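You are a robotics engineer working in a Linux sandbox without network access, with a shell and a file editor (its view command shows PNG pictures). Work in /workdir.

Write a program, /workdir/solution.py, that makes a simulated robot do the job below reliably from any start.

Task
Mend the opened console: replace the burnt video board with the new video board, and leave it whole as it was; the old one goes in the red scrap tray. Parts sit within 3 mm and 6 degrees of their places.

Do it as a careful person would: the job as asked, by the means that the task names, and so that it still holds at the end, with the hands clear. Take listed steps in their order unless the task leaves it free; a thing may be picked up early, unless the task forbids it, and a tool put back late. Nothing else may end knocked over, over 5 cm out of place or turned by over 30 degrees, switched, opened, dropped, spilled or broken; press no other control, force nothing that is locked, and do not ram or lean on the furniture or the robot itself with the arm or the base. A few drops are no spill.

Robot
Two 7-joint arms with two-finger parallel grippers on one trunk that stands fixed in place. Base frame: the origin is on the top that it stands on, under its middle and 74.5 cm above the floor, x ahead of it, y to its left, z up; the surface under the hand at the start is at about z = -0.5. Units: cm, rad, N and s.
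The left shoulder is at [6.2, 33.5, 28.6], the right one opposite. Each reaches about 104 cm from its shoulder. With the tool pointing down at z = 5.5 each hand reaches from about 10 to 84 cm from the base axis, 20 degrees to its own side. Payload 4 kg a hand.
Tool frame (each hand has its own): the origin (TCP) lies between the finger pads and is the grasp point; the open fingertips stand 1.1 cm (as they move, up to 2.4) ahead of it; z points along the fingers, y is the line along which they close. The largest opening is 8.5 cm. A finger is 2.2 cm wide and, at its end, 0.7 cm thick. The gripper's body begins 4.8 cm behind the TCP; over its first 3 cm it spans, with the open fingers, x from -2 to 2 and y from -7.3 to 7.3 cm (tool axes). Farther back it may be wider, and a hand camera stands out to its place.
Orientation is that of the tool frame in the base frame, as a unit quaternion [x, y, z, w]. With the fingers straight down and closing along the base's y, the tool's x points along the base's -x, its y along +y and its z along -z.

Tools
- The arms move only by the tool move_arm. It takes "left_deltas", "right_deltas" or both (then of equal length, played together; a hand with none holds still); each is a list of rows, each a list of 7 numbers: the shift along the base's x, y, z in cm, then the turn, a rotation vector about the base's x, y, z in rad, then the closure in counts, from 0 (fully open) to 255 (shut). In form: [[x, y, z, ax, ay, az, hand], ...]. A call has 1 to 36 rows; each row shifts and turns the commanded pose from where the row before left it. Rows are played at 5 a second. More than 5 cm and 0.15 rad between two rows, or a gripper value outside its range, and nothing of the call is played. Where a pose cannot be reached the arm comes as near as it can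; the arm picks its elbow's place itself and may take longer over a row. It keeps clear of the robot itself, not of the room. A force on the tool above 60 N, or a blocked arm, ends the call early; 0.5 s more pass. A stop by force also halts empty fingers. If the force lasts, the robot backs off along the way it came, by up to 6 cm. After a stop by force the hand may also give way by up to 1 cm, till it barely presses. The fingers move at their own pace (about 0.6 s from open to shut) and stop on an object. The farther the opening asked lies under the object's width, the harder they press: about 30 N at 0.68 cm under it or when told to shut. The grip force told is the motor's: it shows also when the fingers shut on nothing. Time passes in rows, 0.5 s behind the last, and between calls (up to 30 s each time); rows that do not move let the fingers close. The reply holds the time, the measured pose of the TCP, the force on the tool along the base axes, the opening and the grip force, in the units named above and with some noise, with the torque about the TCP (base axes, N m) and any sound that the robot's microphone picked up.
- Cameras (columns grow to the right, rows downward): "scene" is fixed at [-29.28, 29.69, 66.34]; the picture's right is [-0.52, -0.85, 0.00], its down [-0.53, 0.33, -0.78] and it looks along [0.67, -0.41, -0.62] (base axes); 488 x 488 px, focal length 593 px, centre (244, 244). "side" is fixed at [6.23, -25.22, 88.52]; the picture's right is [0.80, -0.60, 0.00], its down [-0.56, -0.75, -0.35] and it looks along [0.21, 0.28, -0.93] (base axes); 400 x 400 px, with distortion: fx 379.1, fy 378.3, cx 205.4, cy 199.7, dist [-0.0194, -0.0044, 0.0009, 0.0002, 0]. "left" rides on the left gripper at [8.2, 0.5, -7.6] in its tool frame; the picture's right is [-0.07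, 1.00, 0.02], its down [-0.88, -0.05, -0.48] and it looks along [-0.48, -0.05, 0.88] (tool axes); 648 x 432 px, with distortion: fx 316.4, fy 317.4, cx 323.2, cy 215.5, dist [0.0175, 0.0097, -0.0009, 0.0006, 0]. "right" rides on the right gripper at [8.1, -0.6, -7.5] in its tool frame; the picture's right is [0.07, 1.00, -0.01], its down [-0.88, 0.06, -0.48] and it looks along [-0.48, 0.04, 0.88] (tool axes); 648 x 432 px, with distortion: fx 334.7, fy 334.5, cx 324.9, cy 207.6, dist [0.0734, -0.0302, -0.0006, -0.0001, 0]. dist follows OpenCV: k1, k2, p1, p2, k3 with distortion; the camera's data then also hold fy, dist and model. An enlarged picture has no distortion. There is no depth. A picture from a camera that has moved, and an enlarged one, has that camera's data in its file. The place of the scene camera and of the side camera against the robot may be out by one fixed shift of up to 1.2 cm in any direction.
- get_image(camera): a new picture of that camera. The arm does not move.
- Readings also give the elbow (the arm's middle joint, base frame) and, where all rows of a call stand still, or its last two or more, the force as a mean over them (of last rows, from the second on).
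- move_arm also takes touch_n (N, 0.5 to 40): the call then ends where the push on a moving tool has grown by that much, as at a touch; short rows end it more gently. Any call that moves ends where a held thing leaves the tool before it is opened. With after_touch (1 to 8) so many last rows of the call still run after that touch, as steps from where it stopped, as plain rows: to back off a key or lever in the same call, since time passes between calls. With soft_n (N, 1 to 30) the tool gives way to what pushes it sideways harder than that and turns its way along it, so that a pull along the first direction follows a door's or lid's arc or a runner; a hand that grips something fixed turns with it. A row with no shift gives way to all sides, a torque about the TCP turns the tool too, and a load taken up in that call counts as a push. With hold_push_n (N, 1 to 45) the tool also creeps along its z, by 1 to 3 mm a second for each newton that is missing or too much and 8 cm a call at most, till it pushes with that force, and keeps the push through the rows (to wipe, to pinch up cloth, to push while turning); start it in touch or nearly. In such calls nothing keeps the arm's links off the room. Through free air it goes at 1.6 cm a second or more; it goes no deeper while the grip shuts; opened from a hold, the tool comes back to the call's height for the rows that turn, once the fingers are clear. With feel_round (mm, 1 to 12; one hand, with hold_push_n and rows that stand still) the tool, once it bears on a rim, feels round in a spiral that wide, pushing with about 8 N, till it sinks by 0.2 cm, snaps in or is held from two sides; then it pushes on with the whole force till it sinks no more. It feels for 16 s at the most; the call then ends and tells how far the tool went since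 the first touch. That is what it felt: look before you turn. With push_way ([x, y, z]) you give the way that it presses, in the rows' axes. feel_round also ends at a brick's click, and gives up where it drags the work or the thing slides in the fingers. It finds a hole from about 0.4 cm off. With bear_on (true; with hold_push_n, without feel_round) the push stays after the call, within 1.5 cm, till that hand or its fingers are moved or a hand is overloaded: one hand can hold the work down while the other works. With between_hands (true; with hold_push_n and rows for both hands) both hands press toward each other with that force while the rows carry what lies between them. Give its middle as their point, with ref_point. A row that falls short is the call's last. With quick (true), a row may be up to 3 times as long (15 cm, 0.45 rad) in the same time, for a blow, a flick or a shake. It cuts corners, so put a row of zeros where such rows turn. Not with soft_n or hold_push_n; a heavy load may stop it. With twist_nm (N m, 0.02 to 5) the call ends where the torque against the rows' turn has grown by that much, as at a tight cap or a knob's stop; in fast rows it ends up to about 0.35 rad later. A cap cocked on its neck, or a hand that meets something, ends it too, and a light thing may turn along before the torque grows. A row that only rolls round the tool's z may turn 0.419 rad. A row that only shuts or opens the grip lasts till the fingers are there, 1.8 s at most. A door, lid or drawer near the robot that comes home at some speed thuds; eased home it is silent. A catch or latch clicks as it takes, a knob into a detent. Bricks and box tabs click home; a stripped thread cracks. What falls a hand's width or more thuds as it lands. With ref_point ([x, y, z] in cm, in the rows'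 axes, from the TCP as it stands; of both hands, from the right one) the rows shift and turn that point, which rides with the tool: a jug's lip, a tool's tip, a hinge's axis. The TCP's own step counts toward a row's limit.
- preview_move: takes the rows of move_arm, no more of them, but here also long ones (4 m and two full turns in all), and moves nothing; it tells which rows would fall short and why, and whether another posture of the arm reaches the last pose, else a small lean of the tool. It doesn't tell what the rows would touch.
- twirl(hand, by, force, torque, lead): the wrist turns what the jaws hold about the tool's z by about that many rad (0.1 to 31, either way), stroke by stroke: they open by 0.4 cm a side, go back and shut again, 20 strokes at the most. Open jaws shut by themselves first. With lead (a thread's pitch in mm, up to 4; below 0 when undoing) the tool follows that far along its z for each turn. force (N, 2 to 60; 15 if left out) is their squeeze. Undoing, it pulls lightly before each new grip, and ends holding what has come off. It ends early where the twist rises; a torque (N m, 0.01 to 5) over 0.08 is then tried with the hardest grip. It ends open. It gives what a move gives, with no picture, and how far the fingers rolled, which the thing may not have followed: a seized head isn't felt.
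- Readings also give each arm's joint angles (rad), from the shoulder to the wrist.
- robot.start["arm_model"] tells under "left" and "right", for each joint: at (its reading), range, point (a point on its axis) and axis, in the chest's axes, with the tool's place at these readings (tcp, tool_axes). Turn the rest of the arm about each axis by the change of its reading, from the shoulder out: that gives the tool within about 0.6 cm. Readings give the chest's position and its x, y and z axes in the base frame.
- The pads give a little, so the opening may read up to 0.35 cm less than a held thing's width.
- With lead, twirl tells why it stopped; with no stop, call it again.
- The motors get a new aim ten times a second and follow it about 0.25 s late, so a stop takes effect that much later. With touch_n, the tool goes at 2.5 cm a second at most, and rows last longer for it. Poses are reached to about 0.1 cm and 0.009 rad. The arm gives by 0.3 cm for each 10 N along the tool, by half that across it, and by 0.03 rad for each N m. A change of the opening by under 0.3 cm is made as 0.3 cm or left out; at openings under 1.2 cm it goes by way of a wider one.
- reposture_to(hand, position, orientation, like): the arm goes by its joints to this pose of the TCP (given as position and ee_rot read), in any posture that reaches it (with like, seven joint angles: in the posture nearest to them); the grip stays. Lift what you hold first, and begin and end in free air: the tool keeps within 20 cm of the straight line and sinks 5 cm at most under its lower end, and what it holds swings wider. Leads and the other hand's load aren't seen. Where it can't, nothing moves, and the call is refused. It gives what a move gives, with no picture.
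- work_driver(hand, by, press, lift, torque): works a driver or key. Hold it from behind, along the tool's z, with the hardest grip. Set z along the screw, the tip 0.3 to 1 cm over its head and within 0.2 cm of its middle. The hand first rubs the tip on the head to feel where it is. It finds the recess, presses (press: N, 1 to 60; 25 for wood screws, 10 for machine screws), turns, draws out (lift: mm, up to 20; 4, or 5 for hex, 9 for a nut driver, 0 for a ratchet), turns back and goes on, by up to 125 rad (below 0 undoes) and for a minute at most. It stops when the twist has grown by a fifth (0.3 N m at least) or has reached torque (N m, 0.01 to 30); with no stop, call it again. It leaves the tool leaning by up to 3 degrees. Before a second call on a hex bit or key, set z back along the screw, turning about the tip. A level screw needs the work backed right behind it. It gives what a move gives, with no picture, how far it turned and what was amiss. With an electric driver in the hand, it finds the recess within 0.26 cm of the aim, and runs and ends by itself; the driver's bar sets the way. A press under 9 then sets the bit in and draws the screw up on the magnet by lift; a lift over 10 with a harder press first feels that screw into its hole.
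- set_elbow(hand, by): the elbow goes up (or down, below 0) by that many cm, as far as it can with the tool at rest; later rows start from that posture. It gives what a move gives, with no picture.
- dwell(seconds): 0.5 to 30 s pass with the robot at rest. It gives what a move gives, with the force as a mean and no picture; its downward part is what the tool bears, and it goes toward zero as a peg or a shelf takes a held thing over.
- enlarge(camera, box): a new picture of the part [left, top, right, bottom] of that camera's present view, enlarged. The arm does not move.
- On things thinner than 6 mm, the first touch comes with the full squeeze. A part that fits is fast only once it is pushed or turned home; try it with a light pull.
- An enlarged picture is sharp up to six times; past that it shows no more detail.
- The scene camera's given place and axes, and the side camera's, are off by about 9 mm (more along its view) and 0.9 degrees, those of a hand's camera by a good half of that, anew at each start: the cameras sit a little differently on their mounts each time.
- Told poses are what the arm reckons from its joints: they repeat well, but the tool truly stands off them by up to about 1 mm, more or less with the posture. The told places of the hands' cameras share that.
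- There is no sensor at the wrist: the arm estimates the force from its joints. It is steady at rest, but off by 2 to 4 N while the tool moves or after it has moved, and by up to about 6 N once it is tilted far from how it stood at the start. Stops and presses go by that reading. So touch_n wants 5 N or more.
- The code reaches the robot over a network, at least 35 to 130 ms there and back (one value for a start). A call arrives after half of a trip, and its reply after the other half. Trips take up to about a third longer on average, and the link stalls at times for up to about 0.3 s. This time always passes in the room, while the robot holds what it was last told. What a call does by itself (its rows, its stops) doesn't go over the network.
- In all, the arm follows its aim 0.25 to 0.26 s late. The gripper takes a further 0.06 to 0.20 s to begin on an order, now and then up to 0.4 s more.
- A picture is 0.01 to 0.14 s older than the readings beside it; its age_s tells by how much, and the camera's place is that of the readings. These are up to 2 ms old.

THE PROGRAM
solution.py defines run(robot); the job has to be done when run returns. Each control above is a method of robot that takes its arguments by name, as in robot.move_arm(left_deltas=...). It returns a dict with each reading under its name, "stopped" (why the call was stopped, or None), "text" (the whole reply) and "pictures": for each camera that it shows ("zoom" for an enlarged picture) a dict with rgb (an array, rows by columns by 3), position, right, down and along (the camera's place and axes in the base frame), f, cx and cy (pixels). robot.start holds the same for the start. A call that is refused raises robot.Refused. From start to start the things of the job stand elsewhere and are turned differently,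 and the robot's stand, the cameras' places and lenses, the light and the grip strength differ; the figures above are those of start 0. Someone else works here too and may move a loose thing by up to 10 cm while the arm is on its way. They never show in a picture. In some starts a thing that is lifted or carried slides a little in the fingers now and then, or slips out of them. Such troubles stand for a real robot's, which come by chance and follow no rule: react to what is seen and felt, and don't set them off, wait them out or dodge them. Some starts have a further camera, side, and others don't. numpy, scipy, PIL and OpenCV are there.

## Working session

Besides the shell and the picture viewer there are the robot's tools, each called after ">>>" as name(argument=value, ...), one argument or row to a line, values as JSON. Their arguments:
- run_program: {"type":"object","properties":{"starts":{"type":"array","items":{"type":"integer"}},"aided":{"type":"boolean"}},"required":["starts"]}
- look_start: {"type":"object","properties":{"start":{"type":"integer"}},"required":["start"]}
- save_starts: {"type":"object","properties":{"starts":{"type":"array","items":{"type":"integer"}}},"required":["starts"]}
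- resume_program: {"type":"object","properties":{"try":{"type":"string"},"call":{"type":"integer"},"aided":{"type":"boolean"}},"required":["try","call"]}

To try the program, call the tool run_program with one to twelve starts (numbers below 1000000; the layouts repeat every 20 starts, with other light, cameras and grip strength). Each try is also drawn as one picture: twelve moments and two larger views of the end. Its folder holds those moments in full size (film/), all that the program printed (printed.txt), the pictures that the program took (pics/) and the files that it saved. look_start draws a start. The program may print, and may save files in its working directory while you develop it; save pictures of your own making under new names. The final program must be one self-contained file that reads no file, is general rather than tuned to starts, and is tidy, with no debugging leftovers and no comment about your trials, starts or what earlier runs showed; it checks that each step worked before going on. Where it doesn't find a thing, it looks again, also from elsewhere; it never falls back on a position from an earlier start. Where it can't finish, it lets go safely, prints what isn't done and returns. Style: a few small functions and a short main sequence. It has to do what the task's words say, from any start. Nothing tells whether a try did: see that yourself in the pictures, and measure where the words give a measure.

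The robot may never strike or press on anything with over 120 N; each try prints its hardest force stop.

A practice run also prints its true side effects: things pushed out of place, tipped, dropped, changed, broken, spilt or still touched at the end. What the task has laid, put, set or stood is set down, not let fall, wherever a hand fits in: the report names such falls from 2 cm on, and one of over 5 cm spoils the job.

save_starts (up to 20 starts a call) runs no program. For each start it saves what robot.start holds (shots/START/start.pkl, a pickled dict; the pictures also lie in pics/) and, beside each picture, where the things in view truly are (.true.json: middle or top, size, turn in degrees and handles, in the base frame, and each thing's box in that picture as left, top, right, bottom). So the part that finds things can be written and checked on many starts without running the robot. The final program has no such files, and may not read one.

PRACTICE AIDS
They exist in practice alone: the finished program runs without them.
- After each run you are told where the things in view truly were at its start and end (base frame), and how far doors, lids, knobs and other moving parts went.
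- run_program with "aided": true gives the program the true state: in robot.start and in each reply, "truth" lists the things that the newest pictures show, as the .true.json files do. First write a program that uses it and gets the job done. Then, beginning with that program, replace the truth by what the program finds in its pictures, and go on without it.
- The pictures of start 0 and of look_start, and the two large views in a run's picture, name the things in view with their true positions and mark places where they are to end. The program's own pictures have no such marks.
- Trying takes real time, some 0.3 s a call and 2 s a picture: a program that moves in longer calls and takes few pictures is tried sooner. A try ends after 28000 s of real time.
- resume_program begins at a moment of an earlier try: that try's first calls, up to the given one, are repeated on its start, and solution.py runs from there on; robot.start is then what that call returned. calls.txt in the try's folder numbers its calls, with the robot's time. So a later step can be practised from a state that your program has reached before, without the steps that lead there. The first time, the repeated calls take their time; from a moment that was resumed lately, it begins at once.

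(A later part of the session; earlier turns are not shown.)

```bash
cd /workdir && sed -n 1010,1494p solution.py
```

```text
    def room(self, hand, poses, opening):
        """The arm's room in these poses, with its open fingers off the console and the tray."""
        balls = np.vstack([hand.balls(poses)] + [finger_balls(pose, opening) for pose in poses])
        return min(hand.room(poses), 8 * self.clearance(balls) - 1)

    def handy(self, point):
        """The hand that is at work, or else the one that reaches a point more easily."""
        return min(self.hands, key=lambda hand: (not hand.load, norm(point - hand.shoulder)))

    @property
    def puller(self):
        """The hand on the tray's side of the console pulls; the other has room to hold it down."""
        return min(self.hands, key=lambda hand: place(inv(self.console.pose), hand.shoulder)[0])

    def takers(self, part):
        return [self.puller] if part in (*self.seated, self.burnt) else self.hands

    def settle_console(self, part):
        """Take the console's pose from a part that sits in it."""
        position = part.pose[:3, 3] - part.seat(np.eye(4))[:3, 3]
        self.console.pose = level(position, heading(part.pose))
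        for other in self.seated:
            other.pose = other.seat(self.console.pose)


# ---------------------------------------------------------------- looking for things

def look_at(bench, hand, point, distance):
    """Give the hand's camera a clear view of a point. A hand with a load stays low."""
    views = [hand.viewpoint(point, 17 if hand.load else distance, yaw, pitch)
             for pitch in (0, 0.25, -0.25) for yaw in circle(16)]
    view = choose(views, lambda pose: (hand.room([pose]) - hand.effort(pose) - 4 * tilt(pose @ DOWN)
                                       - 0.3 * bench.hidden(hand, pose, point + 0.3 * UP)))
    if hand.load:
        carry(bench, hand, view)
    else:
        hand.travel(view)
        hand.open()


def leads(bench, thing):
    """Points where a thing may be: where it was, where its colours show, and ever farther out."""
    origin, slack = (bench.mat.middle, np.inf) if thing.pose is None else (thing.middle, 2 * SEARCH)
    tried, doubts = [], np.zeros(len(bench.fixed_cameras) + len(bench.hands))

    def distance(point):
        return norm(point - origin)

    def untried(points):
        return np.all([norm((points - old)[..., :2], axis=-1) > SEARCH for old in tried], axis=0)

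    def allowed(points):
        free = bench.may_lie(thing, points) & untried(points)
        return free if thing is bench.console else free & ~bench.in_console(points)

    if thing.pose is not None:
        yield origin
    while spots := list(filter(untried, bench.mat.spots(1.6 * SEARCH))):
        matches = [match_colours(thing.shape, picture, bench.mat.middle, 42, HEADINGS[::2], allowed)
                   for picture in bench.overviews()]
        camera = np.argmax([found[0][0] for found in matches] - doubts)
        score, pose = matches[camera][0]
        sighted, nearest = place(pose, thing.shape.middle), min(spots, key=distance)
        likely = score > 0.3 and untried(sighted) and distance(sighted) < distance(nearest) + slack
        tried.append(sighted if likely else nearest)
        yield tried[-1]
        doubts[camera] += 0.2 * likely


def find(bench, thing):
    """Follow the leads until a close look shows the thing, and return the hand that saw it."""
    last_seen = thing.pose
    for point in leads(bench, thing):
        ground, hand = bench.ground(thing, point), bench.handy(point)
        try:
            look_at(bench, hand, ground, 16 + 1.2 * thing.shape.radius)
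            thing.spot(hand, ground, lambda points: bench.may_lie(thing, points))
            return hand
        except NotFound:
            thing.pose = last_seen
    raise Trouble(f"the {thing.name} is nowhere to be seen")


def calibrate(bench, hand):
    """Look at the can from several sides to learn its size and how the camera really sits."""
    first, top = bench.console.pose, CAN_VENTS.mean(0)
    stations = (27, 0, 0.1), (16, 0, 0.4), (13, 0.5, -0.1), (15, 1.5, 0)
    tours = [[hand.viewpoint(place(first, top), distance, yaw + way * swing, pitch)
              for distance, swing, pitch in stations] for yaw in circle(16) for way in (-1, 1)]
    tour = choose(tours, lambda way: hand.room(way) - hand.effort(way[0]) - hand.misgivings(way))
    guess, views = first, []
    for pose in tour:
        hand.travel(frame((guess - first)[:3, 3]) @ pose, bench.mat.height + 8)
        seen = fit_vents(hand.zoom(bench.can, place(guess, top), SEARCH + 2), guess, 1.0)
        picture = hand.zoom(bench.can, place(seen, top), 3)
        views.append((picture, *vents_like(picture, seen)))
        sight = seen[:3, 3] - picture.eye
        guess = level(seen[:3, 3] + sight * (guess[2, 3] - seen[2, 3]) / sight[2], heading(seen))
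    error, bench.can.pose, scale = fit_camera(views, guess)
    hand.camera.pose = hand.camera.pose @ error
    bench.settle_console(bench.can)
    return scale


def survey(bench):
    hand = find(bench, bench.console)
    bench.learn_mat(hand.look())
    scale = np.mean([calibrate(bench, hand), calibrate(bench, hand.other)])
    for thing in (bench.console, bench.new, *bench.seated):
        thing.shape = thing.shape.scaled(scale)
    bench.mat.height = bench.console.pose[2, 3] - CASE_DEPTH * scale


def find_seat(bench):
    """Find the console anew, and in it the uppermost part."""
    known, part = bench.console.pose, bench.seated[-1]
    hand = find(bench, bench.console)
    unmoved = close(known, bench.console.pose, 1.5, 0.12)
    part.pose = part.seat(known if unmoved else bench.console.pose)
    look_at(bench, hand, part.pose[:3, 3], 17)
    with suppress(NotFound):
        part.measure(hand)
    bench.settle_console(part)


def free_place(bench, hand, room, yaws=(0,)):
    """The pose on the bare mat, near the seat and turned by one of the yaws, with most room."""
    seat = shift(z=bench.mat.height - bench.console.pose[2, 3]) @ bench.console.pose
    grid = square_grid(seat, 140, 0.25)
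    for point in place(seat, [(2, -7, 0), (14, -2, 0), (22, 6, 0), (-12, -7, 0)]):
        with suppress(NotFound):
            look_at(bench, hand, point, 26)
            colours, shown = bench.learn_mat(hand.look()).colours_at(grid)
            bare = (colours["mat"] > 0.3) & shown & ~bench.in_console(grid)
            free = cv2.erode(cv2.medianBlur(np.uint8(bare), 3), np.ones((23, 39)), borderValue=0)
            spare = 0.25 * cv2.distanceTransform(free, cv2.DIST_L2, 3)
            merit = np.minimum(spare, 1.5) - 0.1 * norm(grid - seat[:3, 3], axis=-1) + 1
            options = [(level(grid[i, j], heading(seat) + yaw), merit[i, j])
                       for i, j in 3 * np.argwhere(free[::3, ::3]) for yaw in yaws]
            sample = options[::len(options) // 600 + 1]
            return choose(sample, lambda option: room(option[0]) + option[1])[0]
    raise NotFound("there is no free place on the mat")


# ---------------------------------------------------------------- handling parts

def bracing_poses(bench, hand):
    """The way of shut fingers to the main board beside the seat, clear of the other hand."""
    console = bench.console
    other = hand.other.balls([hand.other.pose, shift(z=2) @ hand.other.pose])
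    spot = console.pose @ frame(console.shape.scale * np.array([2.7, 3.7, 0]))

    def poses(way, lean, roll):
        start = spot @ turn(z=way) @ shift(z=1.4)
        tool = turn(z=roll) @ DOWN @ shift(z=-fingertip(0))
        return [start @ shift(15, 0, 7) @ tool, start @ turn(y=lean) @ shift(z=3) @ tool,
                start @ turn(y=lean) @ tool]

    def room(way_in):
        balls = hand.balls(way_in)
        return min(hand.room(way_in), gap(balls, other) + 1,
                   bench.clearance(balls - (0, 0, 1.4, 0)) + 1)

    options = product(np.arange(0.3, 1.9, 0.3), (0.5, 0.6, 0.7), circle(16))
    return choose([poses(*option) for option in options], room)


@contextmanager
def holding_console_down(bench, hand):
    upright, leaning, low = bracing_poses(bench, hand)
    hand.open(0)
    hand.travel(upright, crowded=True)
    try:
        hand.glide(leaning)
        hand.move(low, step=1.0)
        if not hand.lift(-1.8, step=0.15, touch_n=TOUCH):
            raise Trouble("the fingers did not meet the console")
        hand.move(hand.pose, rest=8, hold_push_n=43, push_way=[0, 0, -1], bear_on=True)
        yield
    finally:
        hand.lift(3.5, step=0.5, rest=0)
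        hand.move(leaning, step=1.0, rest=0)
        hand.glide(upright)


def take_hold(hand, part, grip, span):
    hand.travel(part.pose @ grip @ HOVER)
    hand.open(span + part.leeway)
    part.measure(hand)
    for short in (1.6, 0):
        hand.move(part.pose @ grip @ shift(z=-short), step=0.3, touch_n=1.5 * TOUCH)
    part.hemmed_in = not close(hand.pose, part.pose @ grip, 0.4, 0.1)
    if part.hemmed_in:
        raise Trouble(f"the fingers met something beside the {part.name}")
    hand.grasp(part, grip, span)


def quarter_turns(bench, part, pose):
    """The ways to roll a tipped part on by its ends: (room, hand, poses of the tool)."""
    span = np.ptp(part.shape.corners[:, 0])
    axle = np.r_[place(pose, part.shape.middle)[:2], bench.mat.height + 1.6]
    for hand, way in product(bench.hands, (1, -1)):
        poses = [pinch(axle, span, heading(pose) + way * np.pi / 2, lean) @ shift(z=0.9)
                 for lean in np.linspace(-0.9, 0.67, 4)[::way if part.quarters > 0 else -way]]
        poses = [shift(z=5) @ poses[0], *poses]
        unwound = np.ptp([hand.roll(pose) for pose in poses]) < 4
        yield bench.room(hand, poses, span + part.leeway) if unwound else -np.inf, hand, poses


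def roll_on(bench, part):
    span = np.ptp(part.shape.corners[:, 0])
    _, hand, poses = choose(list(quarter_turns(bench, part, part.pose)), lambda way: way[0])
    hand.other.step_aside(hand.balls(poses))
    hand.travel(poses[0], bench.mat.height + 9)
    hand.open(span + part.leeway)
    hand.move(poses[1], step=0.4, touch_n=2 * TOUCH)
    hand.grasp(part, inv(part.pose) @ hand.pose, span)
    hand.lift(2, step=0.5)
    hand.glide(shift(z=2) @ poses[-1])
    set_down(bench, hand)


def put_right(bench, part):
    """Move a part that lies hemmed in or tipped over to a free place, and stand it upright."""
    hand = bench.handy(part.middle)

    def room_here(option):
        pose, opening = part.pose @ option[0], option[1] + part.leeway
        return (bench.room(hand, [pose, pose @ HOVER], opening) - 2 * tilt(pose @ DOWN)
                - hand.misgivings([pose]) - 0.3 * bench.hidden(hand, pose @ HOVER, part.middle))

    def room_there(spot):
        goal = part.shape.resting(spot @ part.face, spot[:3, 3])
        opening = part.length * part.shape.scale + part.leeway
        room = min(bench.room(hand, [goal @ grip], span + part.leeway),
                   max(bench.room(taker, [spot @ proper], opening)
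                       for taker in bench.takers(part) for proper in grips(part)))
        if part.quarters and room > 0:
            return max(way[0] for way in quarter_turns(bench, part, goal))
        return room if room > 0 else -np.inf

    grip, span = choose(makeshift_grips(part), room_here)
    spot = free_place(bench, hand, room_there, circle(23))
    take_hold(hand, part, grip, span)
    hand.lift(1.6, step=0.4)
    carry(bench, hand, part.shape.resting(spot @ part.face, spot[:3, 3]) @ grip)
    set_down(bench, hand)
    for _ in range(abs(part.quarters)):
        roll_on(bench, part)
    find(bench, part)
    if part.quarters:
        raise Trouble(f"the {part.name} is still not upright")


def pull_out(bench, hand):
    """Pull the held part off its seat while the other hand holds the console down."""
    part = hand.load
    bench.settle_console(part)
    clear = hand.pose[2, 3] + 1.8
    with holding_console_down(bench, hand.other):
        hand.latched = True
        try:
            hand.strain(1)
            if hand.latched:  # with the elbow swung down and out, the shoulder can pull harder
                hand.lift_elbow(-10)
                hand.strain(1)
                hand.lift_elbow(15)
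            hand.latched = hand.move(raised(hand.pose, clear), step=0.2, touch_n=2 * TOUCH)
        finally:
            if not hand.latched:
                bench.seated.remove(part)
    if part in bench.seated:
        raise Trouble(f"the {part.name} does not come off")


def best_grip(bench, part, goal):
    """The hand and the grip that suit a part both where it is and at its goal."""
    def room(option):
        hand, (rank, grip) = option
        poses = [part.pose @ grip @ HOVER, part.pose @ grip, goal @ grip]
        return (hand.room(poses) - hand.misgivings(poses) - 2.5 * rank
                - 0.3 * bench.hidden(hand, poses[0], part.middle)
                - 0.01 * norm(hand.pose[:3, 3] - part.middle))

    hand, (_, grip) = choose(list(product(bench.takers(part), enumerate(grips(part)))), room)
    return hand, grip


def pick_up(bench, part, goal=None):
    """Take a part off its seat or from where it lies, and return the hand that holds it."""
    if part not in bench.seated:
        find(bench, part)
        if part.hemmed_in or tilt(part.pose) > 0.45:
            put_right(bench, part)
    hand, grip = best_grip(bench, part, part.pose if goal is None else goal)
    take_hold(hand, part, grip, part.length * part.shape.scale)
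    if part in bench.seated:
        pull_out(bench, hand)
    else:
        hand.lift(1.6, step=0.4)
    hand.look_at_load()
    return hand


def carry(bench, hand, target):
    """Take the load over a pose of the tool, just high enough to clear what is on the way."""
    console = bench.console
    hang = place(inv(hand.grip), hand.load.shape.corners)[:, 2].max()

    def height(way):
        tops = console.shape.high[console.shape.covers(console.pose, way, 3).any(0), 2]
        return console.pose[2, 3] + tops.max(initial=1.7) + 0.8 + hang

    way = np.linspace(hand.pose[:3, 3], target[:3, 3], 30)
    hand.travel(raised(target, height(way[-1:])), height(way))


def set_down(bench, hand):
    """Lower the load until it stands, and let go."""
    part = hand.load

    def clearance():
        return place(part.pose, part.shape.corners)[:, 2].min() - bench.mat.height

    if not hand.lift(-clearance() - 1, step=0.2, touch_n=TOUCH):
        raise Trouble(f"the {part.name} met nothing to stand on")
    if clearance() > 1.1:
        hand.look_at_load()
    if clearance() > 1.1:
        raise Trouble(f"something is in the way under the {part.name}")
    hand.release()


def line_up(bench, hand):
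    """Bring the load right over its seat, by looks at both."""
    part, below = hand.load, bench.seated[-1]
    carry(bench, hand, part.seat(bench.console.pose) @ hand.grip @ shift(x=-2.3))
    below.measure(hand)
    bench.settle_console(below)
    above = shift(z=1.0) @ part.seat(bench.console.pose)
    hand.look_at_load()
    hand.move(raised(above, part.pose[2, 3]) @ hand.grip, step=1.0)
    for _ in range(4):
        hand.move(above @ hand.grip, step=0.5)
        hand.look_at_load()
        if close(part.pose, above, 0.1, 0.03):
            break


def enter_seat(bench, hand):
    """Lower the load between the guides of its seat. If it lands on them, feel for the way in."""
    part = hand.load

    def entered():
        hand.look_at_load()
        return close(part.pose, part.seat(bench.console.pose), 0.5, 0.1)

    for _ in range(2):
        line_up(bench, hand)
        home = part.seat(bench.console.pose) @ hand.grip
        hand.move(shift(z=-0.5) @ home, step=0.1, touch_n=TOUCH)
        if entered():
            return
        hand.move(hand.pose, rest=2, hold_push_n=10, feel_round=4)
        if entered():
            return
        hand.lift(1.0, step=0.2)
    raise Trouble(f"the {part.name} does not enter its seat")


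def press_on_top(hand, part):
    """Press a part home with the tips of the shut fingers."""
    above = place(part.pose, part.top) + (fingertip(0) + 0.6) * UP
    hand.open(0)
    hand.move(level(above, heading(hand.pose)) @ DOWN, step=1.0)
    hand.lift(-1.4, step=0.15, touch_n=TOUCH)
    hand.strain(-1)
    hand.lift(2.5, step=1.0)
    hand.open()


# ---------------------------------------------------------------- the steps

def take_off_can(bench):
    hand, ways = bench.puller, grips(bench.can)
    goal = free_place(bench, hand, lambda spot: max(hand.room([spot @ grip]) for grip in ways))
    hand = pick_up(bench, bench.can, goal)
    carry(bench, hand, goal @ hand.grip)
    set_down(bench, hand)


def is_scrapped(bench):
    find(bench, bench.tray)
    if bench.burnt in bench.seated:
        return False
    find(bench, bench.burnt)
    tray, middle = bench.tray, bench.burnt.middle
    return tray.shape.covers(tray.pose, middle, -1.0).any() and middle[2] < bench.mat.height + 1.85


def carry_over_tray(bench, hand):
    for _ in range(3):
        aim = bench.tray.middle
        poses = [hand.over(aim + 2 * UP, roll) for roll in circle(24)]
        carry(bench, hand, choose(poses, lambda pose: hand.room([pose]) - hand.effort(pose)))
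        try:
            bench.tray.spot(hand, bench.ground(bench.tray, aim))
        except NotFound:
            find(bench, bench.tray)
        if norm(bench.tray.middle - aim) < 1.2:
            return
    raise Trouble("the scrap tray is not under the hand")


def scrap_burnt_board(bench):
    if is_scrapped(bench):
        return
    hand = pick_up(bench, bench.burnt)
    carry_over_tray(bench, hand)
    set_down(bench, hand)
    if not is_scrapped(bench):
        raise Trouble("the burnt board is not in the tray")


def fit(bench, part):
    hand = pick_up(bench, part, part.seat(bench.console.pose))
    hand.latched = False
    enter_seat(bench, hand)
    bench.seated.append(part)
    hand.strain(-1)
    hand.release()
    if not hand.latched:
        part.measure(hand)
        press_on_top(hand, part)
    part.measure(hand)
    if not (hand.latched and close(part.pose, part.seat(bench.console.pose), 0.3, 0.08)):
        raise Trouble(f"the {part.name} has not clicked into its seat")


def empty_hands(bench):
    """Put down or let go whatever is held, and lift the hands clear."""
    for hand in bench.hands:
        if hand.load in bench.seated:
            hand.release()
        elif hand.load:
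            grip = grips(hand.load)[0]
            with suppress(NotFound):
                spot = free_place(bench, hand, lambda spot: hand.room([spot @ grip]), circle(2))
                carry(bench, hand, spot @ grip)
            set_down(bench, hand)
        hand.move(raised(hand.pose, bench.mat.height + 16))


def attempt(bench, step):
    """Run a step; after trouble, start it afresh a few times."""
    for hand in bench.hands:
        hand.setbacks.clear()
    for number in range(8):
        try:
            if number:
                empty_hands(bench)
                if step is not survey:
                    find_seat(bench)
            step(bench)
            return True
        except (Trouble, bench.robot.Refused, ValueError, RuntimeError, cv2.error) as trouble:
            print(f"Trouble: {trouble}.")
            for hand in bench.hands:
                hand.setbacks = hand.setbacks[-2:] + [hand.pose]
    return False


def run(robot):
    bench = Bench(robot)
    steps = [("find the console", survey),
             ("take the shield can off", take_off_can),
             ("put the burnt board in the scrap tray", scrap_burnt_board),
             ("fit the new board", lambda bench: fit(bench, bench.new)),
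             ("put the shield can back", lambda bench: fit(bench, bench.can))]
    while steps and attempt(bench, steps[0][1]):
        steps.pop(0)
    with suppress(Trouble, robot.Refused):
        empty_hands(bench)
    undone = "; ".join(name for name, _ in steps)
    print(f"Not done: {undone}." if undone else "The console is mended.")
```

>>> run_program(
  starts=[400,401,402,403,404,405,406,407,411,414,418,419],
)

```text
start 400: the program ran to its end; ended at 353 s after 277 calls; force stops 0; side effects: none; picture: runs/050_start400/film.png
truly, at the start (base frame, cm): new video board middle [34.0, -19.4, 0.9], turned 41.0 degrees; steel shield can middle [24.6, -7.9, 2.8], turned -75.0 degrees; red scrap tray top [23.5, 19.2, 0.7], turned -81.0 degrees; video board leaflet middle [52.1, 6.6, 12.7], turned -77.0 degrees; opened console middle [28.7, -2.0, 2.5], turned -75.0 degrees; red scrap tray middle [23.5, 19.2, 1.5], turned 99.0 degrees; teal job board middle [26.6, -5.2, 0.2], turned -77.0 degrees
truly, at the end (base frame, cm): new video board middle [24.6, -7.9, 2.8], turned -75.0 degrees; steel shield can middle [24.6, -7.9, 2.8], turned -75.0 degrees; burnt video board middle [22.7, 19.1, 1.3], turned -55.0 degrees; red scrap tray top [23.5, 19.2, 0.7], turned -81.0 degrees; teal job board middle [26.6, -5.2, 0.2], turned -77.0 degrees; opened console middle [28.7, -2.0, 2.5], turned -75.0 degrees; red scrap tray middle [23.5, 19.2, 1.5], turned 99.0 degrees; video board leaflet middle [52.1, 6.6, 12.7], turned -77.0 degrees
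The console is mended.

start 401: the program ran to its end; ended at 420 s after 303 calls; force stops 0; side effects: none; picture: runs/050_start401/film.png
truly, at the start (base frame, cm): new video board middle [41.5, -25.7, 0.8], turned 135.0 degrees; steel shield can middle [30.3, -10.5, 3.0], turned -102.0 degrees; red scrap tray top [40.7, 15.1, 0.4], turned -101.0 degrees; video board leaflet middle [62.3, -14.5, 12.5], turned -101.0 degrees; red scrap tray middle [40.7, 15.1, 1.2], turned 79.0 degrees; opened console middle [37.4, -6.5, 2.7], turned -102.0 degrees; teal job board middle [35.4, -7.7, 0.1], turned -101.0 degrees
truly, at the end (base frame, cm): new video board middle [30.3, -10.5, 2.9], turned -101.0 degrees; steel shield can middle [30.3, -10.5, 3.0], turned -102.0 degrees; burnt video board middle [39.9, 14.7, 1.2], turned -73.0 degrees; red scrap tray top [40.7, 15.1, 0.4], turned -101.0 degrees; opened console middle [37.4, -6.5, 2.7], turned -102.0 degrees; teal job board middle [35.4, -7.7, 0.1], turned -101.0 degrees; video board leaflet middle [62.3, -14.5, 12.5], turned -101.0 degrees; red scrap tray middle [40.7, 15.1, 1.2], turned 79.0 degrees
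Trouble: the new board is not where it was expected.
The console is mended.

start 402: the program ran to its end; ended at 347 s after 258 calls; force stops 0; side effects: none; picture: runs/050_start402/film.png
truly, at the start (base frame, cm): new video board middle [37.4, -20.5, 0.9], turned -120.0 degrees; steel shield can middle [31.4, -6.5, 2.5], turned -88.0 degrees; red scrap tray top [38.2, 20.7, 0.2], turned -97.0 degrees; red scrap tray middle [38.2, 20.7, 1.1], turned 83.0 degrees; opened console middle [37.1, -1.3, 2.2], turned -88.0 degrees; video board leaflet middle [62.2, -4.6, 12.3], turned -92.0 degrees; teal job board middle [34.2, -2.5, -0.2], turned -92.0 degrees
truly, at the end (base frame, cm): new video board middle [31.5, -6.5, 2.5], turned -88.0 degrees; steel shield can middle [31.5, -6.5, 2.5], turned -88.0 degrees; burnt video board middle [37.9, 20.3, 0.9], turned -51.0 degrees; red scrap tray top [38.2, 20.7, 0.2], turned -97.0 degrees; opened console middle [37.1, -1.2, 2.2], turned -88.0 degrees; teal job board middle [34.3, -2.4, -0.2], turned -92.0 degrees; video board leaflet middle [62.2, -4.6, 12.3], turned -92.0 degrees; red scrap tray middle [38.2, 20.7, 1.1], turned 83.0 degrees
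The console is mended.

start 403: the program ran to its end; ended at 343 s after 259 calls; force stops 0; side effects: none; picture: runs/050_start403/film.png
truly, at the start (base frame, cm): new video board middle [38.8, -16.0, 0.8], turned 86.0 degrees; steel shield can middle [31.9, -3.8, 2.9], turned -93.0 degrees; red scrap tray top [42.7, 24.2, 0.5], turned 74.0 degrees; video board leaflet middle [64.2, -7.2, 12.6], turned -99.0 degrees; red scrap tray middle [42.7, 24.2, 1.3], turned -106.0 degrees; teal job board middle [37.3, -2.8, 0.1], turned -99.0 degrees; opened console middle [38.1, 1.0, 2.6], turned -93.0 degrees
truly, at the end (base frame, cm): new video board middle [31.9, -3.8, 2.9], turned -93.0 degrees; steel shield can middle [31.9, -3.8, 2.9], turned -93.0 degrees; burnt video board middle [42.3, 23.9, 1.2], turned -58.0 degrees; red scrap tray top [42.7, 24.2, 0.5], turned 74.0 degrees; opened console middle [38.1, 1.0, 2.6], turned -93.0 degrees; teal job board middle [37.3, -2.8, 0.1], turned -99.0 degrees; video board leaflet middle [64.2, -7.2, 12.6], turned -99.0 degrees; red scrap tray middle [42.7, 24.2, 1.3], turned -106.0 degrees
The console is mended.

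start 404: the program ran to its end; ended at 428 s after 327 calls; force stops 0; side effects: none; picture: runs/050_start404/film.png
truly, at the start (base frame, cm): new video board middle [47.3, -13.0, 1.5], turned -143.0 degrees; steel shield can middle [31.3, 1.2, 3.7], turned -78.0 degrees; red scrap tray top [32.9, 29.3, 1.1], turned -62.0 degrees; video board leaflet middle [61.7, 10.3, 13.2], turned -78.0 degrees; opened console middle [36.3, 7.8, 3.3], turned -78.0 degrees; teal job board middle [35.1, 4.5, 0.7], turned -78.0 degrees; red scrap tray middle [32.9, 29.3, 1.9], turned 118.0 degrees
truly, at the end (base frame, cm): new video board middle [31.4, 1.3, 3.6], turned -78.0 degrees; steel shield can middle [31.4, 1.3, 3.7], turned -78.0 degrees; burnt video board middle [32.7, 29.1, 1.9], turned -38.0 degrees; red scrap tray top [32.9, 29.3, 1.1], turned -62.0 degrees; red scrap tray middle [32.9, 29.3, 1.9], turned 118.0 degrees; teal job board middle [35.1, 4.6, 0.7], turned -78.0 degrees; opened console middle [36.3, 7.9, 3.3], turned -78.0 degrees; video board leaflet middle [61.7, 10.3, 13.2], turned -78.0 degrees
Trouble: the new board is not where it was expected.
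The console is mended.

start 405: the program ran to its end; ended at 387 s after 285 calls; force stops 0; side effects: none; picture: runs/050_start405/film.png
truly, at the start (base frame, cm): new video board middle [38.2, -23.8, 2.1], turned -11.0 degrees; steel shield can middle [34.6, -8.5, 3.5], turned -81.0 degrees; red scrap tray top [40.7, 21.0, 1.0], turned -107.0 degrees; opened console middle [39.8, -2.4, 3.1], turned -81.0 degrees; red scrap tray middle [40.7, 21.0, 1.7], turned 73.0 degrees; video board leaflet middle [64.3, -6.1, 13.1], turned -92.0 degrees; teal job board middle [37.0, -5.3, 0.6], turned -92.0 degrees
truly, at the end (base frame, cm): new video board middle [34.7, -8.5, 3.4], turned -81.0 degrees; steel shield can middle [34.7, -8.5, 3.5], turned -81.0 degrees; burnt video board middle [40.1, 20.6, 1.7], turned -49.0 degrees; red scrap tray top [40.7, 21.1, 1.0], turned -107.0 degrees; teal job board middle [37.1, -5.3, 0.6], turned -92.0 degrees; opened console middle [39.9, -2.3, 3.1], turned -81.0 degrees; video board leaflet middle [64.3, -6.1, 13.1], turned -92.0 degrees; red scrap tray middle [40.7, 21.1, 1.7], turned 73.0 degrees
The console is mended.

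start 406: the program ran to its end; ended at 330 s after 251 calls; force stops 0; side effects: none; picture: runs/050_start406/film.png
truly, at the start (base frame, cm): new video board middle [42.0, -20.0, 1.1], turned 146.0 degrees; steel shield can middle [30.4, -4.0, 3.3], turned -104.0 degrees; red scrap tray top [41.3, 20.9, 0.8], turned -9.0 degrees; red scrap tray middle [41.3, 20.9, 1.5], turned 171.0 degrees; video board leaflet middle [63.5, -8.8, 12.9], turned -104.0 degrees; opened console middle [37.6, -0.3, 3.0], turned -104.0 degrees; teal job board middle [36.4, -2.8, 0.4], turned -103.0 degrees
truly, at the end (base frame, cm): new video board middle [30.3, -3.9, 3.2], turned -104.0 degrees; steel shield can middle [30.3, -3.9, 3.3], turned -104.0 degrees; burnt video board middle [40.9, 20.6, 1.5], turned -64.0 degrees; red scrap tray top [41.3, 20.9, 0.8], turned -9.0 degrees; opened console middle [37.6, -0.2, 3.0], turned -104.0 degrees; teal job board middle [36.5, -2.7, 0.4], turned -103.0 degrees; red scrap tray middle [41.3, 20.9, 1.5], turned 171.0 degrees; video board leaflet middle [63.5, -8.8, 12.9], turned -104.0 degrees
The console is mended.

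start 407: the program ran to its end; ended at 357 s after 254 calls; force stops 0; side effects: none; picture: runs/050_start407/film.png
truly, at the start (base frame, cm): new video board middle [44.0, -17.8, 1.3], turned -16.0 degrees; steel shield can middle [32.9, -5.8, 3.4], turned -94.0 degrees; red scrap tray top [42.0, 19.4, 0.9], turned -108.0 degrees; red scrap tray middle [42.0, 19.4, 1.7], turned 72.0 degrees; opened console middle [39.3, -1.0, 3.1], turned -94.0 degrees; video board leaflet middle [64.8, -6.0, 13.0], turned -95.0 degrees; teal job board middle [37.2, -3.6, 0.5], turned -94.0 degrees
truly, at the end (base frame, cm): new video board middle [32.9, -5.7, 3.4], turned -94.0 degrees; steel shield can middle [32.9, -5.7, 3.4], turned -94.0 degrees; burnt video board middle [41.5, 18.9, 1.6], turned -66.0 degrees; red scrap tray top [42.0, 19.4, 0.9], turned -108.0 degrees; teal job board middle [37.2, -3.6, 0.5], turned -94.0 degrees; opened console middle [39.4, -0.9, 3.1], turned -94.0 degrees; video board leaflet middle [64.8, -6.0, 13.0], turned -95.0 degrees; red scrap tray middle [42.0, 19.4, 1.7], turned 72.0 degrees
The console is mended.

start 411: the program ran to its end; ended at 376 s after 268 calls; force stops 0; side effects: none; picture: runs/050_start411/film.png
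truly, at the start (base frame, cm): new video board middle [35.3, 1.8, 2.2], turned -54.0 degrees; steel shield can middle [47.5, 8.3, 3.5], turned -164.0 degrees; red scrap tray top [73.6, 10.2, 1.1], turned -165.0 degrees; video board leaflet middle [57.2, -20.3, 13.1], turned -165.0 degrees; opened console middle [54.3, 4.0, 3.2], turned -164.0 degrees; teal job board middle [50.3, 6.1, 0.6], turned -165.0 degrees; red scrap tray middle [73.6, 10.2, 1.9], turned 15.0 degrees
truly, at the end (base frame, cm): new video board middle [47.6, 8.4, 3.5], turned -164.0 degrees; steel shield can middle [47.6, 8.4, 3.5], turned -164.0 degrees; burnt video board middle [73.6, 10.8, 1.8], turned -154.0 degrees; red scrap tray top [73.6, 10.2, 1.1], turned -165.0 degrees; teal job board middle [50.4, 6.1, 0.6], turned -165.0 degrees; opened console middle [54.4, 4.1, 3.2], turned -164.0 degrees; red scrap tray middle [73.6, 10.2, 1.9], turned 15.0 degrees; video board leaflet middle [57.2, -20.3, 13.1], turned -165.0 degrees
The console is mended.

start 414: the program ran to its end; ended at 371 s after 303 calls; force stops 0; side effects: none; picture: runs/050_start414/film.png
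truly, at the start (base frame, cm): new video board middle [48.2, -22.5, 1.4], turned -65.0 degrees; steel shield can middle [36.7, -10.2, 3.5], turned -60.0 degrees; red scrap tray top [35.3, 18.9, 1.0], turned -137.0 degrees; video board leaflet middle [63.6, 2.0, 13.2], turned -76.0 degrees; opened console middle [39.3, -2.7, 3.2], turned -60.0 degrees; red scrap tray middle [35.3, 18.9, 1.8], turned 43.0 degrees; teal job board middle [37.2, -4.4, 0.7], turned -76.0 degrees
truly, at the end (base frame, cm): new video board middle [36.7, -10.1, 3.5], turned -60.0 degrees; steel shield can middle [36.7, -10.1, 3.5], turned -60.0 degrees; burnt video board middle [34.9, 18.1, 1.8], turned -26.0 degrees; red scrap tray top [35.3, 18.9, 1.0], turned -137.0 degrees; opened console middle [39.3, -2.6, 3.2], turned -60.0 degrees; teal job board middle [37.2, -4.4, 0.7], turned -76.0 degrees; video board leaflet middle [63.6, 2.0, 13.2], turned -76.0 degrees; red scrap tray middle [35.3, 18.9, 1.8], turned 43.0 degrees
The console is mended.

start 418: the program ran to its end; ended at 381 s after 290 calls; force stops 0; side effects: none; picture: runs/050_start418/film.png
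truly, at the start (base frame, cm): new video board middle [34.9, 0.6, 1.3], turned 9.0 degrees; steel shield can middle [41.3, 16.6, 3.4], turned -152.0 degrees; red scrap tray top [66.6, 25.1, 1.0], turned 102.0 degrees; video board leaflet middle [59.4, -9.9, 13.1], turned -147.0 degrees; teal job board middle [43.0, 12.1, 0.6], turned -146.0 degrees; opened console middle [48.4, 13.7, 3.1], turned -152.0 degrees; red scrap tray middle [66.6, 25.1, 1.9], turned -78.0 degrees
truly, at the end (base frame, cm): new video board middle [41.4, 16.6, 3.3], turned -152.0 degrees; steel shield can middle [41.4, 16.6, 3.4], turned -152.0 degrees; burnt video board middle [66.2, 25.6, 1.7], turned -143.0 degrees; red scrap tray top [66.6, 25.1, 1.0], turned 102.0 degrees; opened console middle [48.4, 13.8, 3.1], turned -152.0 degrees; teal job board middle [43.0, 12.1, 0.6], turned -146.0 degrees; red scrap tray middle [66.6, 25.1, 1.9], turned -78.0 degrees; video board leaflet middle [59.4, -9.9, 13.1], turned -147.0 degrees
The console is mended.

start 419: the program ran to its end; ended at 354 s after 255 calls; force stops 0; side effects: none; picture: runs/050_start419/film.png
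truly, at the start (base frame, cm): new video board middle [45.1, -20.0, 1.3], turned 47.0 degrees; steel shield can middle [27.5, -6.1, 3.5], turned -98.0 degrees; red scrap tray top [33.1, 22.9, 1.0], turned 52.0 degrees; video board leaflet middle [61.0, -1.9, 13.1], turned -87.0 degrees; opened console middle [34.3, -1.7, 3.2], turned -98.0 degrees; red scrap tray middle [33.1, 22.9, 1.8], turned -128.0 degrees; teal job board middle [33.4, -3.7, 0.6], turned -87.0 degrees
truly, at the end (base frame, cm): new video board middle [27.5, -6.1, 3.5], turned -97.0 degrees; steel shield can middle [27.5, -6.1, 3.5], turned -97.0 degrees; burnt video board middle [32.4, 22.4, 1.7], turned -51.0 degrees; red scrap tray top [33.1, 22.9, 1.0], turned 52.0 degrees; opened console middle [34.3, -1.7, 3.2], turned -98.0 degrees; teal job board middle [33.4, -3.7, 0.6], turned -87.0 degrees; red scrap tray middle [33.1, 22.9, 1.8], turned -128.0 degrees; video board leaflet middle [61.0, -1.9, 13.1], turned -87.0 degrees
The console is mended.
```

View /workdir/runs/050_start401/film.png

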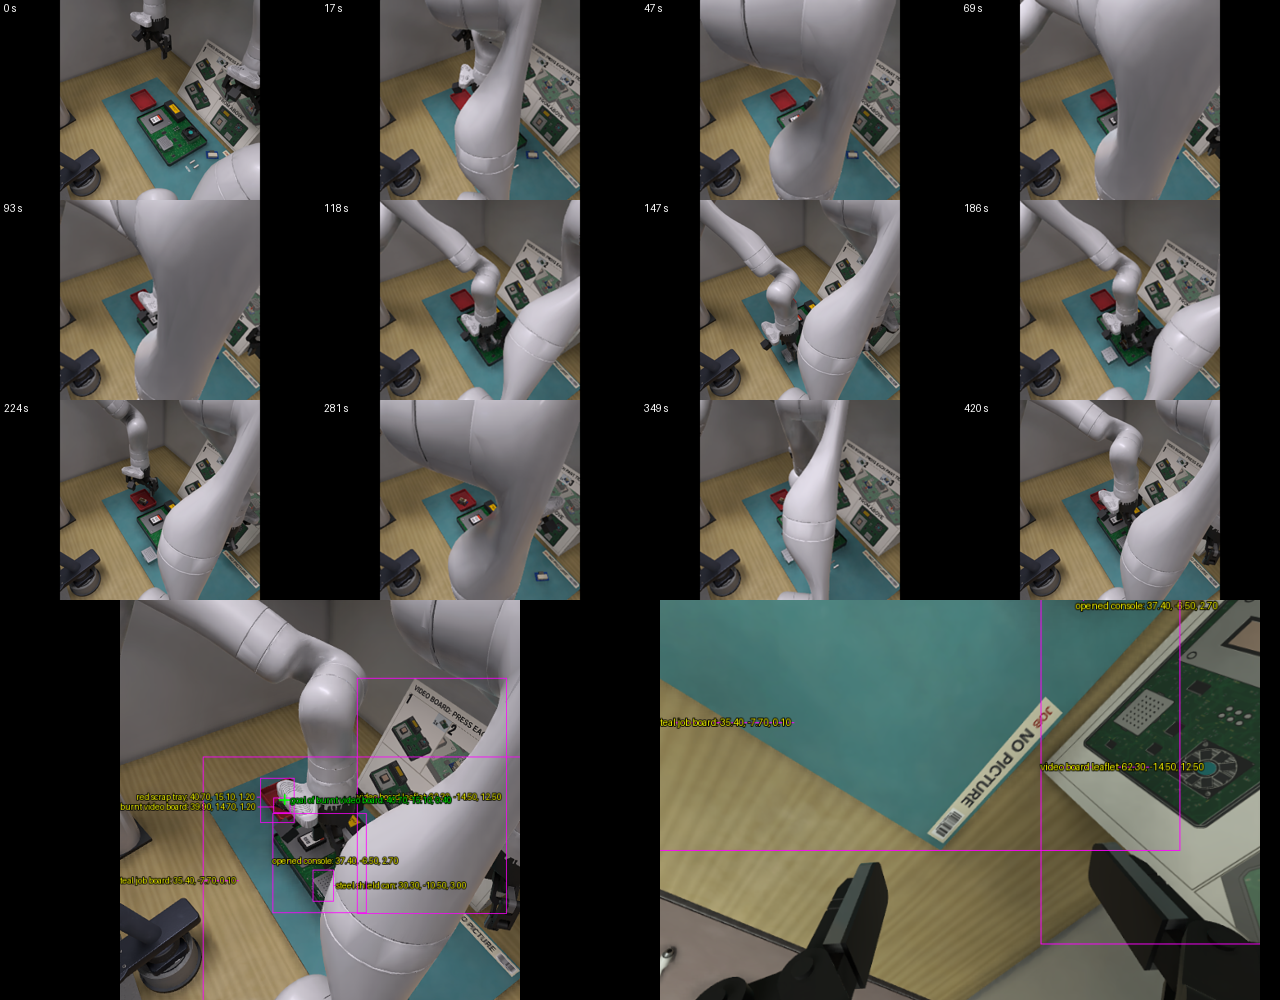

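```bash
cd /workdir && ls runs/050_start401 && ls runs/050_start401/pics | grep png | wc -l && cut -c1-170 runs/050_start401/calls.txt | sed -n 150,260p
```

```text
calls.txt
film
film.png
pics
printed.txt
solution.py
74
150 206.3 s move_arm
151 206.4 s enlarge
152 211.4 s move_arm
153 213.0 s move_arm
154 214.6 s move_arm
155 216.2 s reposture_to
156 217.6 s reposture_to
157 218.6 s move_arm
158 220.4 s move_arm
159 220.5 s enlarge
160 221.5 s reposture_to
161 222.7 s reposture_to
162 223.7 s move_arm
163 223.9 s enlarge
164 224.0 s enlarge
165 224.2 s enlarge
166 224.3 s get_image
167 225.2 s get_image
168 225.9 s get_image
169 226.8 s get_image
170 230.7 s reposture_to
171 231.8 s reposture_to
172 232.8 s move_arm
173 234.8 s move_arm
174 234.9 s enlarge
175 235.1 s enlarge
176 235.2 s enlarge
177 237.0 s reposture_to
178 238.5 s reposture_to
179 240.6 s reposture_to
180 242.6 s reposture_to
181 243.6 s move_arm
182 244.6 s reposture_to
183 248.4 s reposture_to
184 252.1 s reposture_to
185 255.7 s reposture_to
186 259.4 s reposture_to
187 260.5 s reposture_to
188 261.6 s move_arm
189 263.4 s move_arm
190 263.5 s enlarge
191 266.0 s move_arm
192 267.0 s move_arm
193 268.4 s reposture_to
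194 270.0 s reposture_to
195 271.5 s reposture_to
196 273.0 s reposture_to
197 274.9 s reposture_to
198 275.9 s reposture_to
199 276.9 s move_arm
200 277.7 s reposture_to
201 279.5 s reposture_to
202 281.2 s reposture_to
203 283.0 s reposture_to
204 284.0 s move_arm
205 284.1 s enlarge
206 285.6 s reposture_to
207 287.2 s reposture_to
208 288.8 s reposture_to
209 289.8 s move_arm
210 289.9 s enlarge
211 290.9 s reposture_to
212 292.5 s reposture_to
213 294.0 s reposture_to
214 295.0 s reposture_to
215 296.0 s move_arm
216 296.1 s enlarge
217 296.2 s get_image
218 297.1 s get_image
219 297.8 s get_image
220 298.6 s get_image
221 300.3 s reposture_to
222 301.6 s reposture_to
223 302.6 s reposture_to
224 303.6 s move_arm
225 303.7 s enlarge
226 303.9 s enlarge
227 304.0 s enlarge
228 305.0 s reposture_to
229 313.9 s reposture_to
230 315.2 s reposture_to
231 316.2 s move_arm
232 318.0 s move_arm
233 318.2 s enlarge
234 320.4 s move_arm
235 322.5 s move_arm
236 324.1 s move_arm
237 325.9 s move_arm
238 326.0 s enlarge
239 327.3 s reposture_to
240 329.4 s reposture_to
241 331.5 s reposture_to
242 333.7 s reposture_to
243 334.6 s reposture_to
244 335.6 s move_arm
245 335.8 s enlarge
246 335.9 s enlarge
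247 337.6 s move_arm
248 339.1 s move_arm
249 339.1 s enlarge
250 342.4 s move_arm
251 342.5 s enlarge
252 344.3 s move_arm
253 345.9 s move_arm
254 347.5 s move_arm
255 349.2 s move_arm
256 350.8 s move_arm
257 352.6 s move_arm
258 354.4 s move_arm
259 356.1 s move_arm
260 356.2 s enlarge
```

```bash
cd /workdir && cat > /tmp/sheet.py <<'E'
import sys,glob,cv2,numpy as np,os
d=sys.argv[1]; a,b=int(sys.argv[2]),int(sys.argv[3])
fs=sorted(glob.glob(d+'/pics/*.png'))[a:b]
ims=[]
for f in fs:
    im=cv2.resize(cv2.imread(f),(216,144)); cv2.putText(im,os.path.basename(f)[:-4],(2,12),0,0.4,(0,255,255),1); ims.append(im)
while len(ims)%6: ims.append(ims[0]*0)
cv2.imwrite(sys.argv[4],np.vstack([np.hstack(ims[i:i+6]) for i in range(0,len(ims),6)]))
E
python /tmp/sheet.py runs/050_start401 36 74 /tmp/s401.png; ls runs/050_start404/pics/*.png | wc -l; python /tmp/sheet.py runs/050_start404 36 90 /tmp/s404.png
```

```text
76
```

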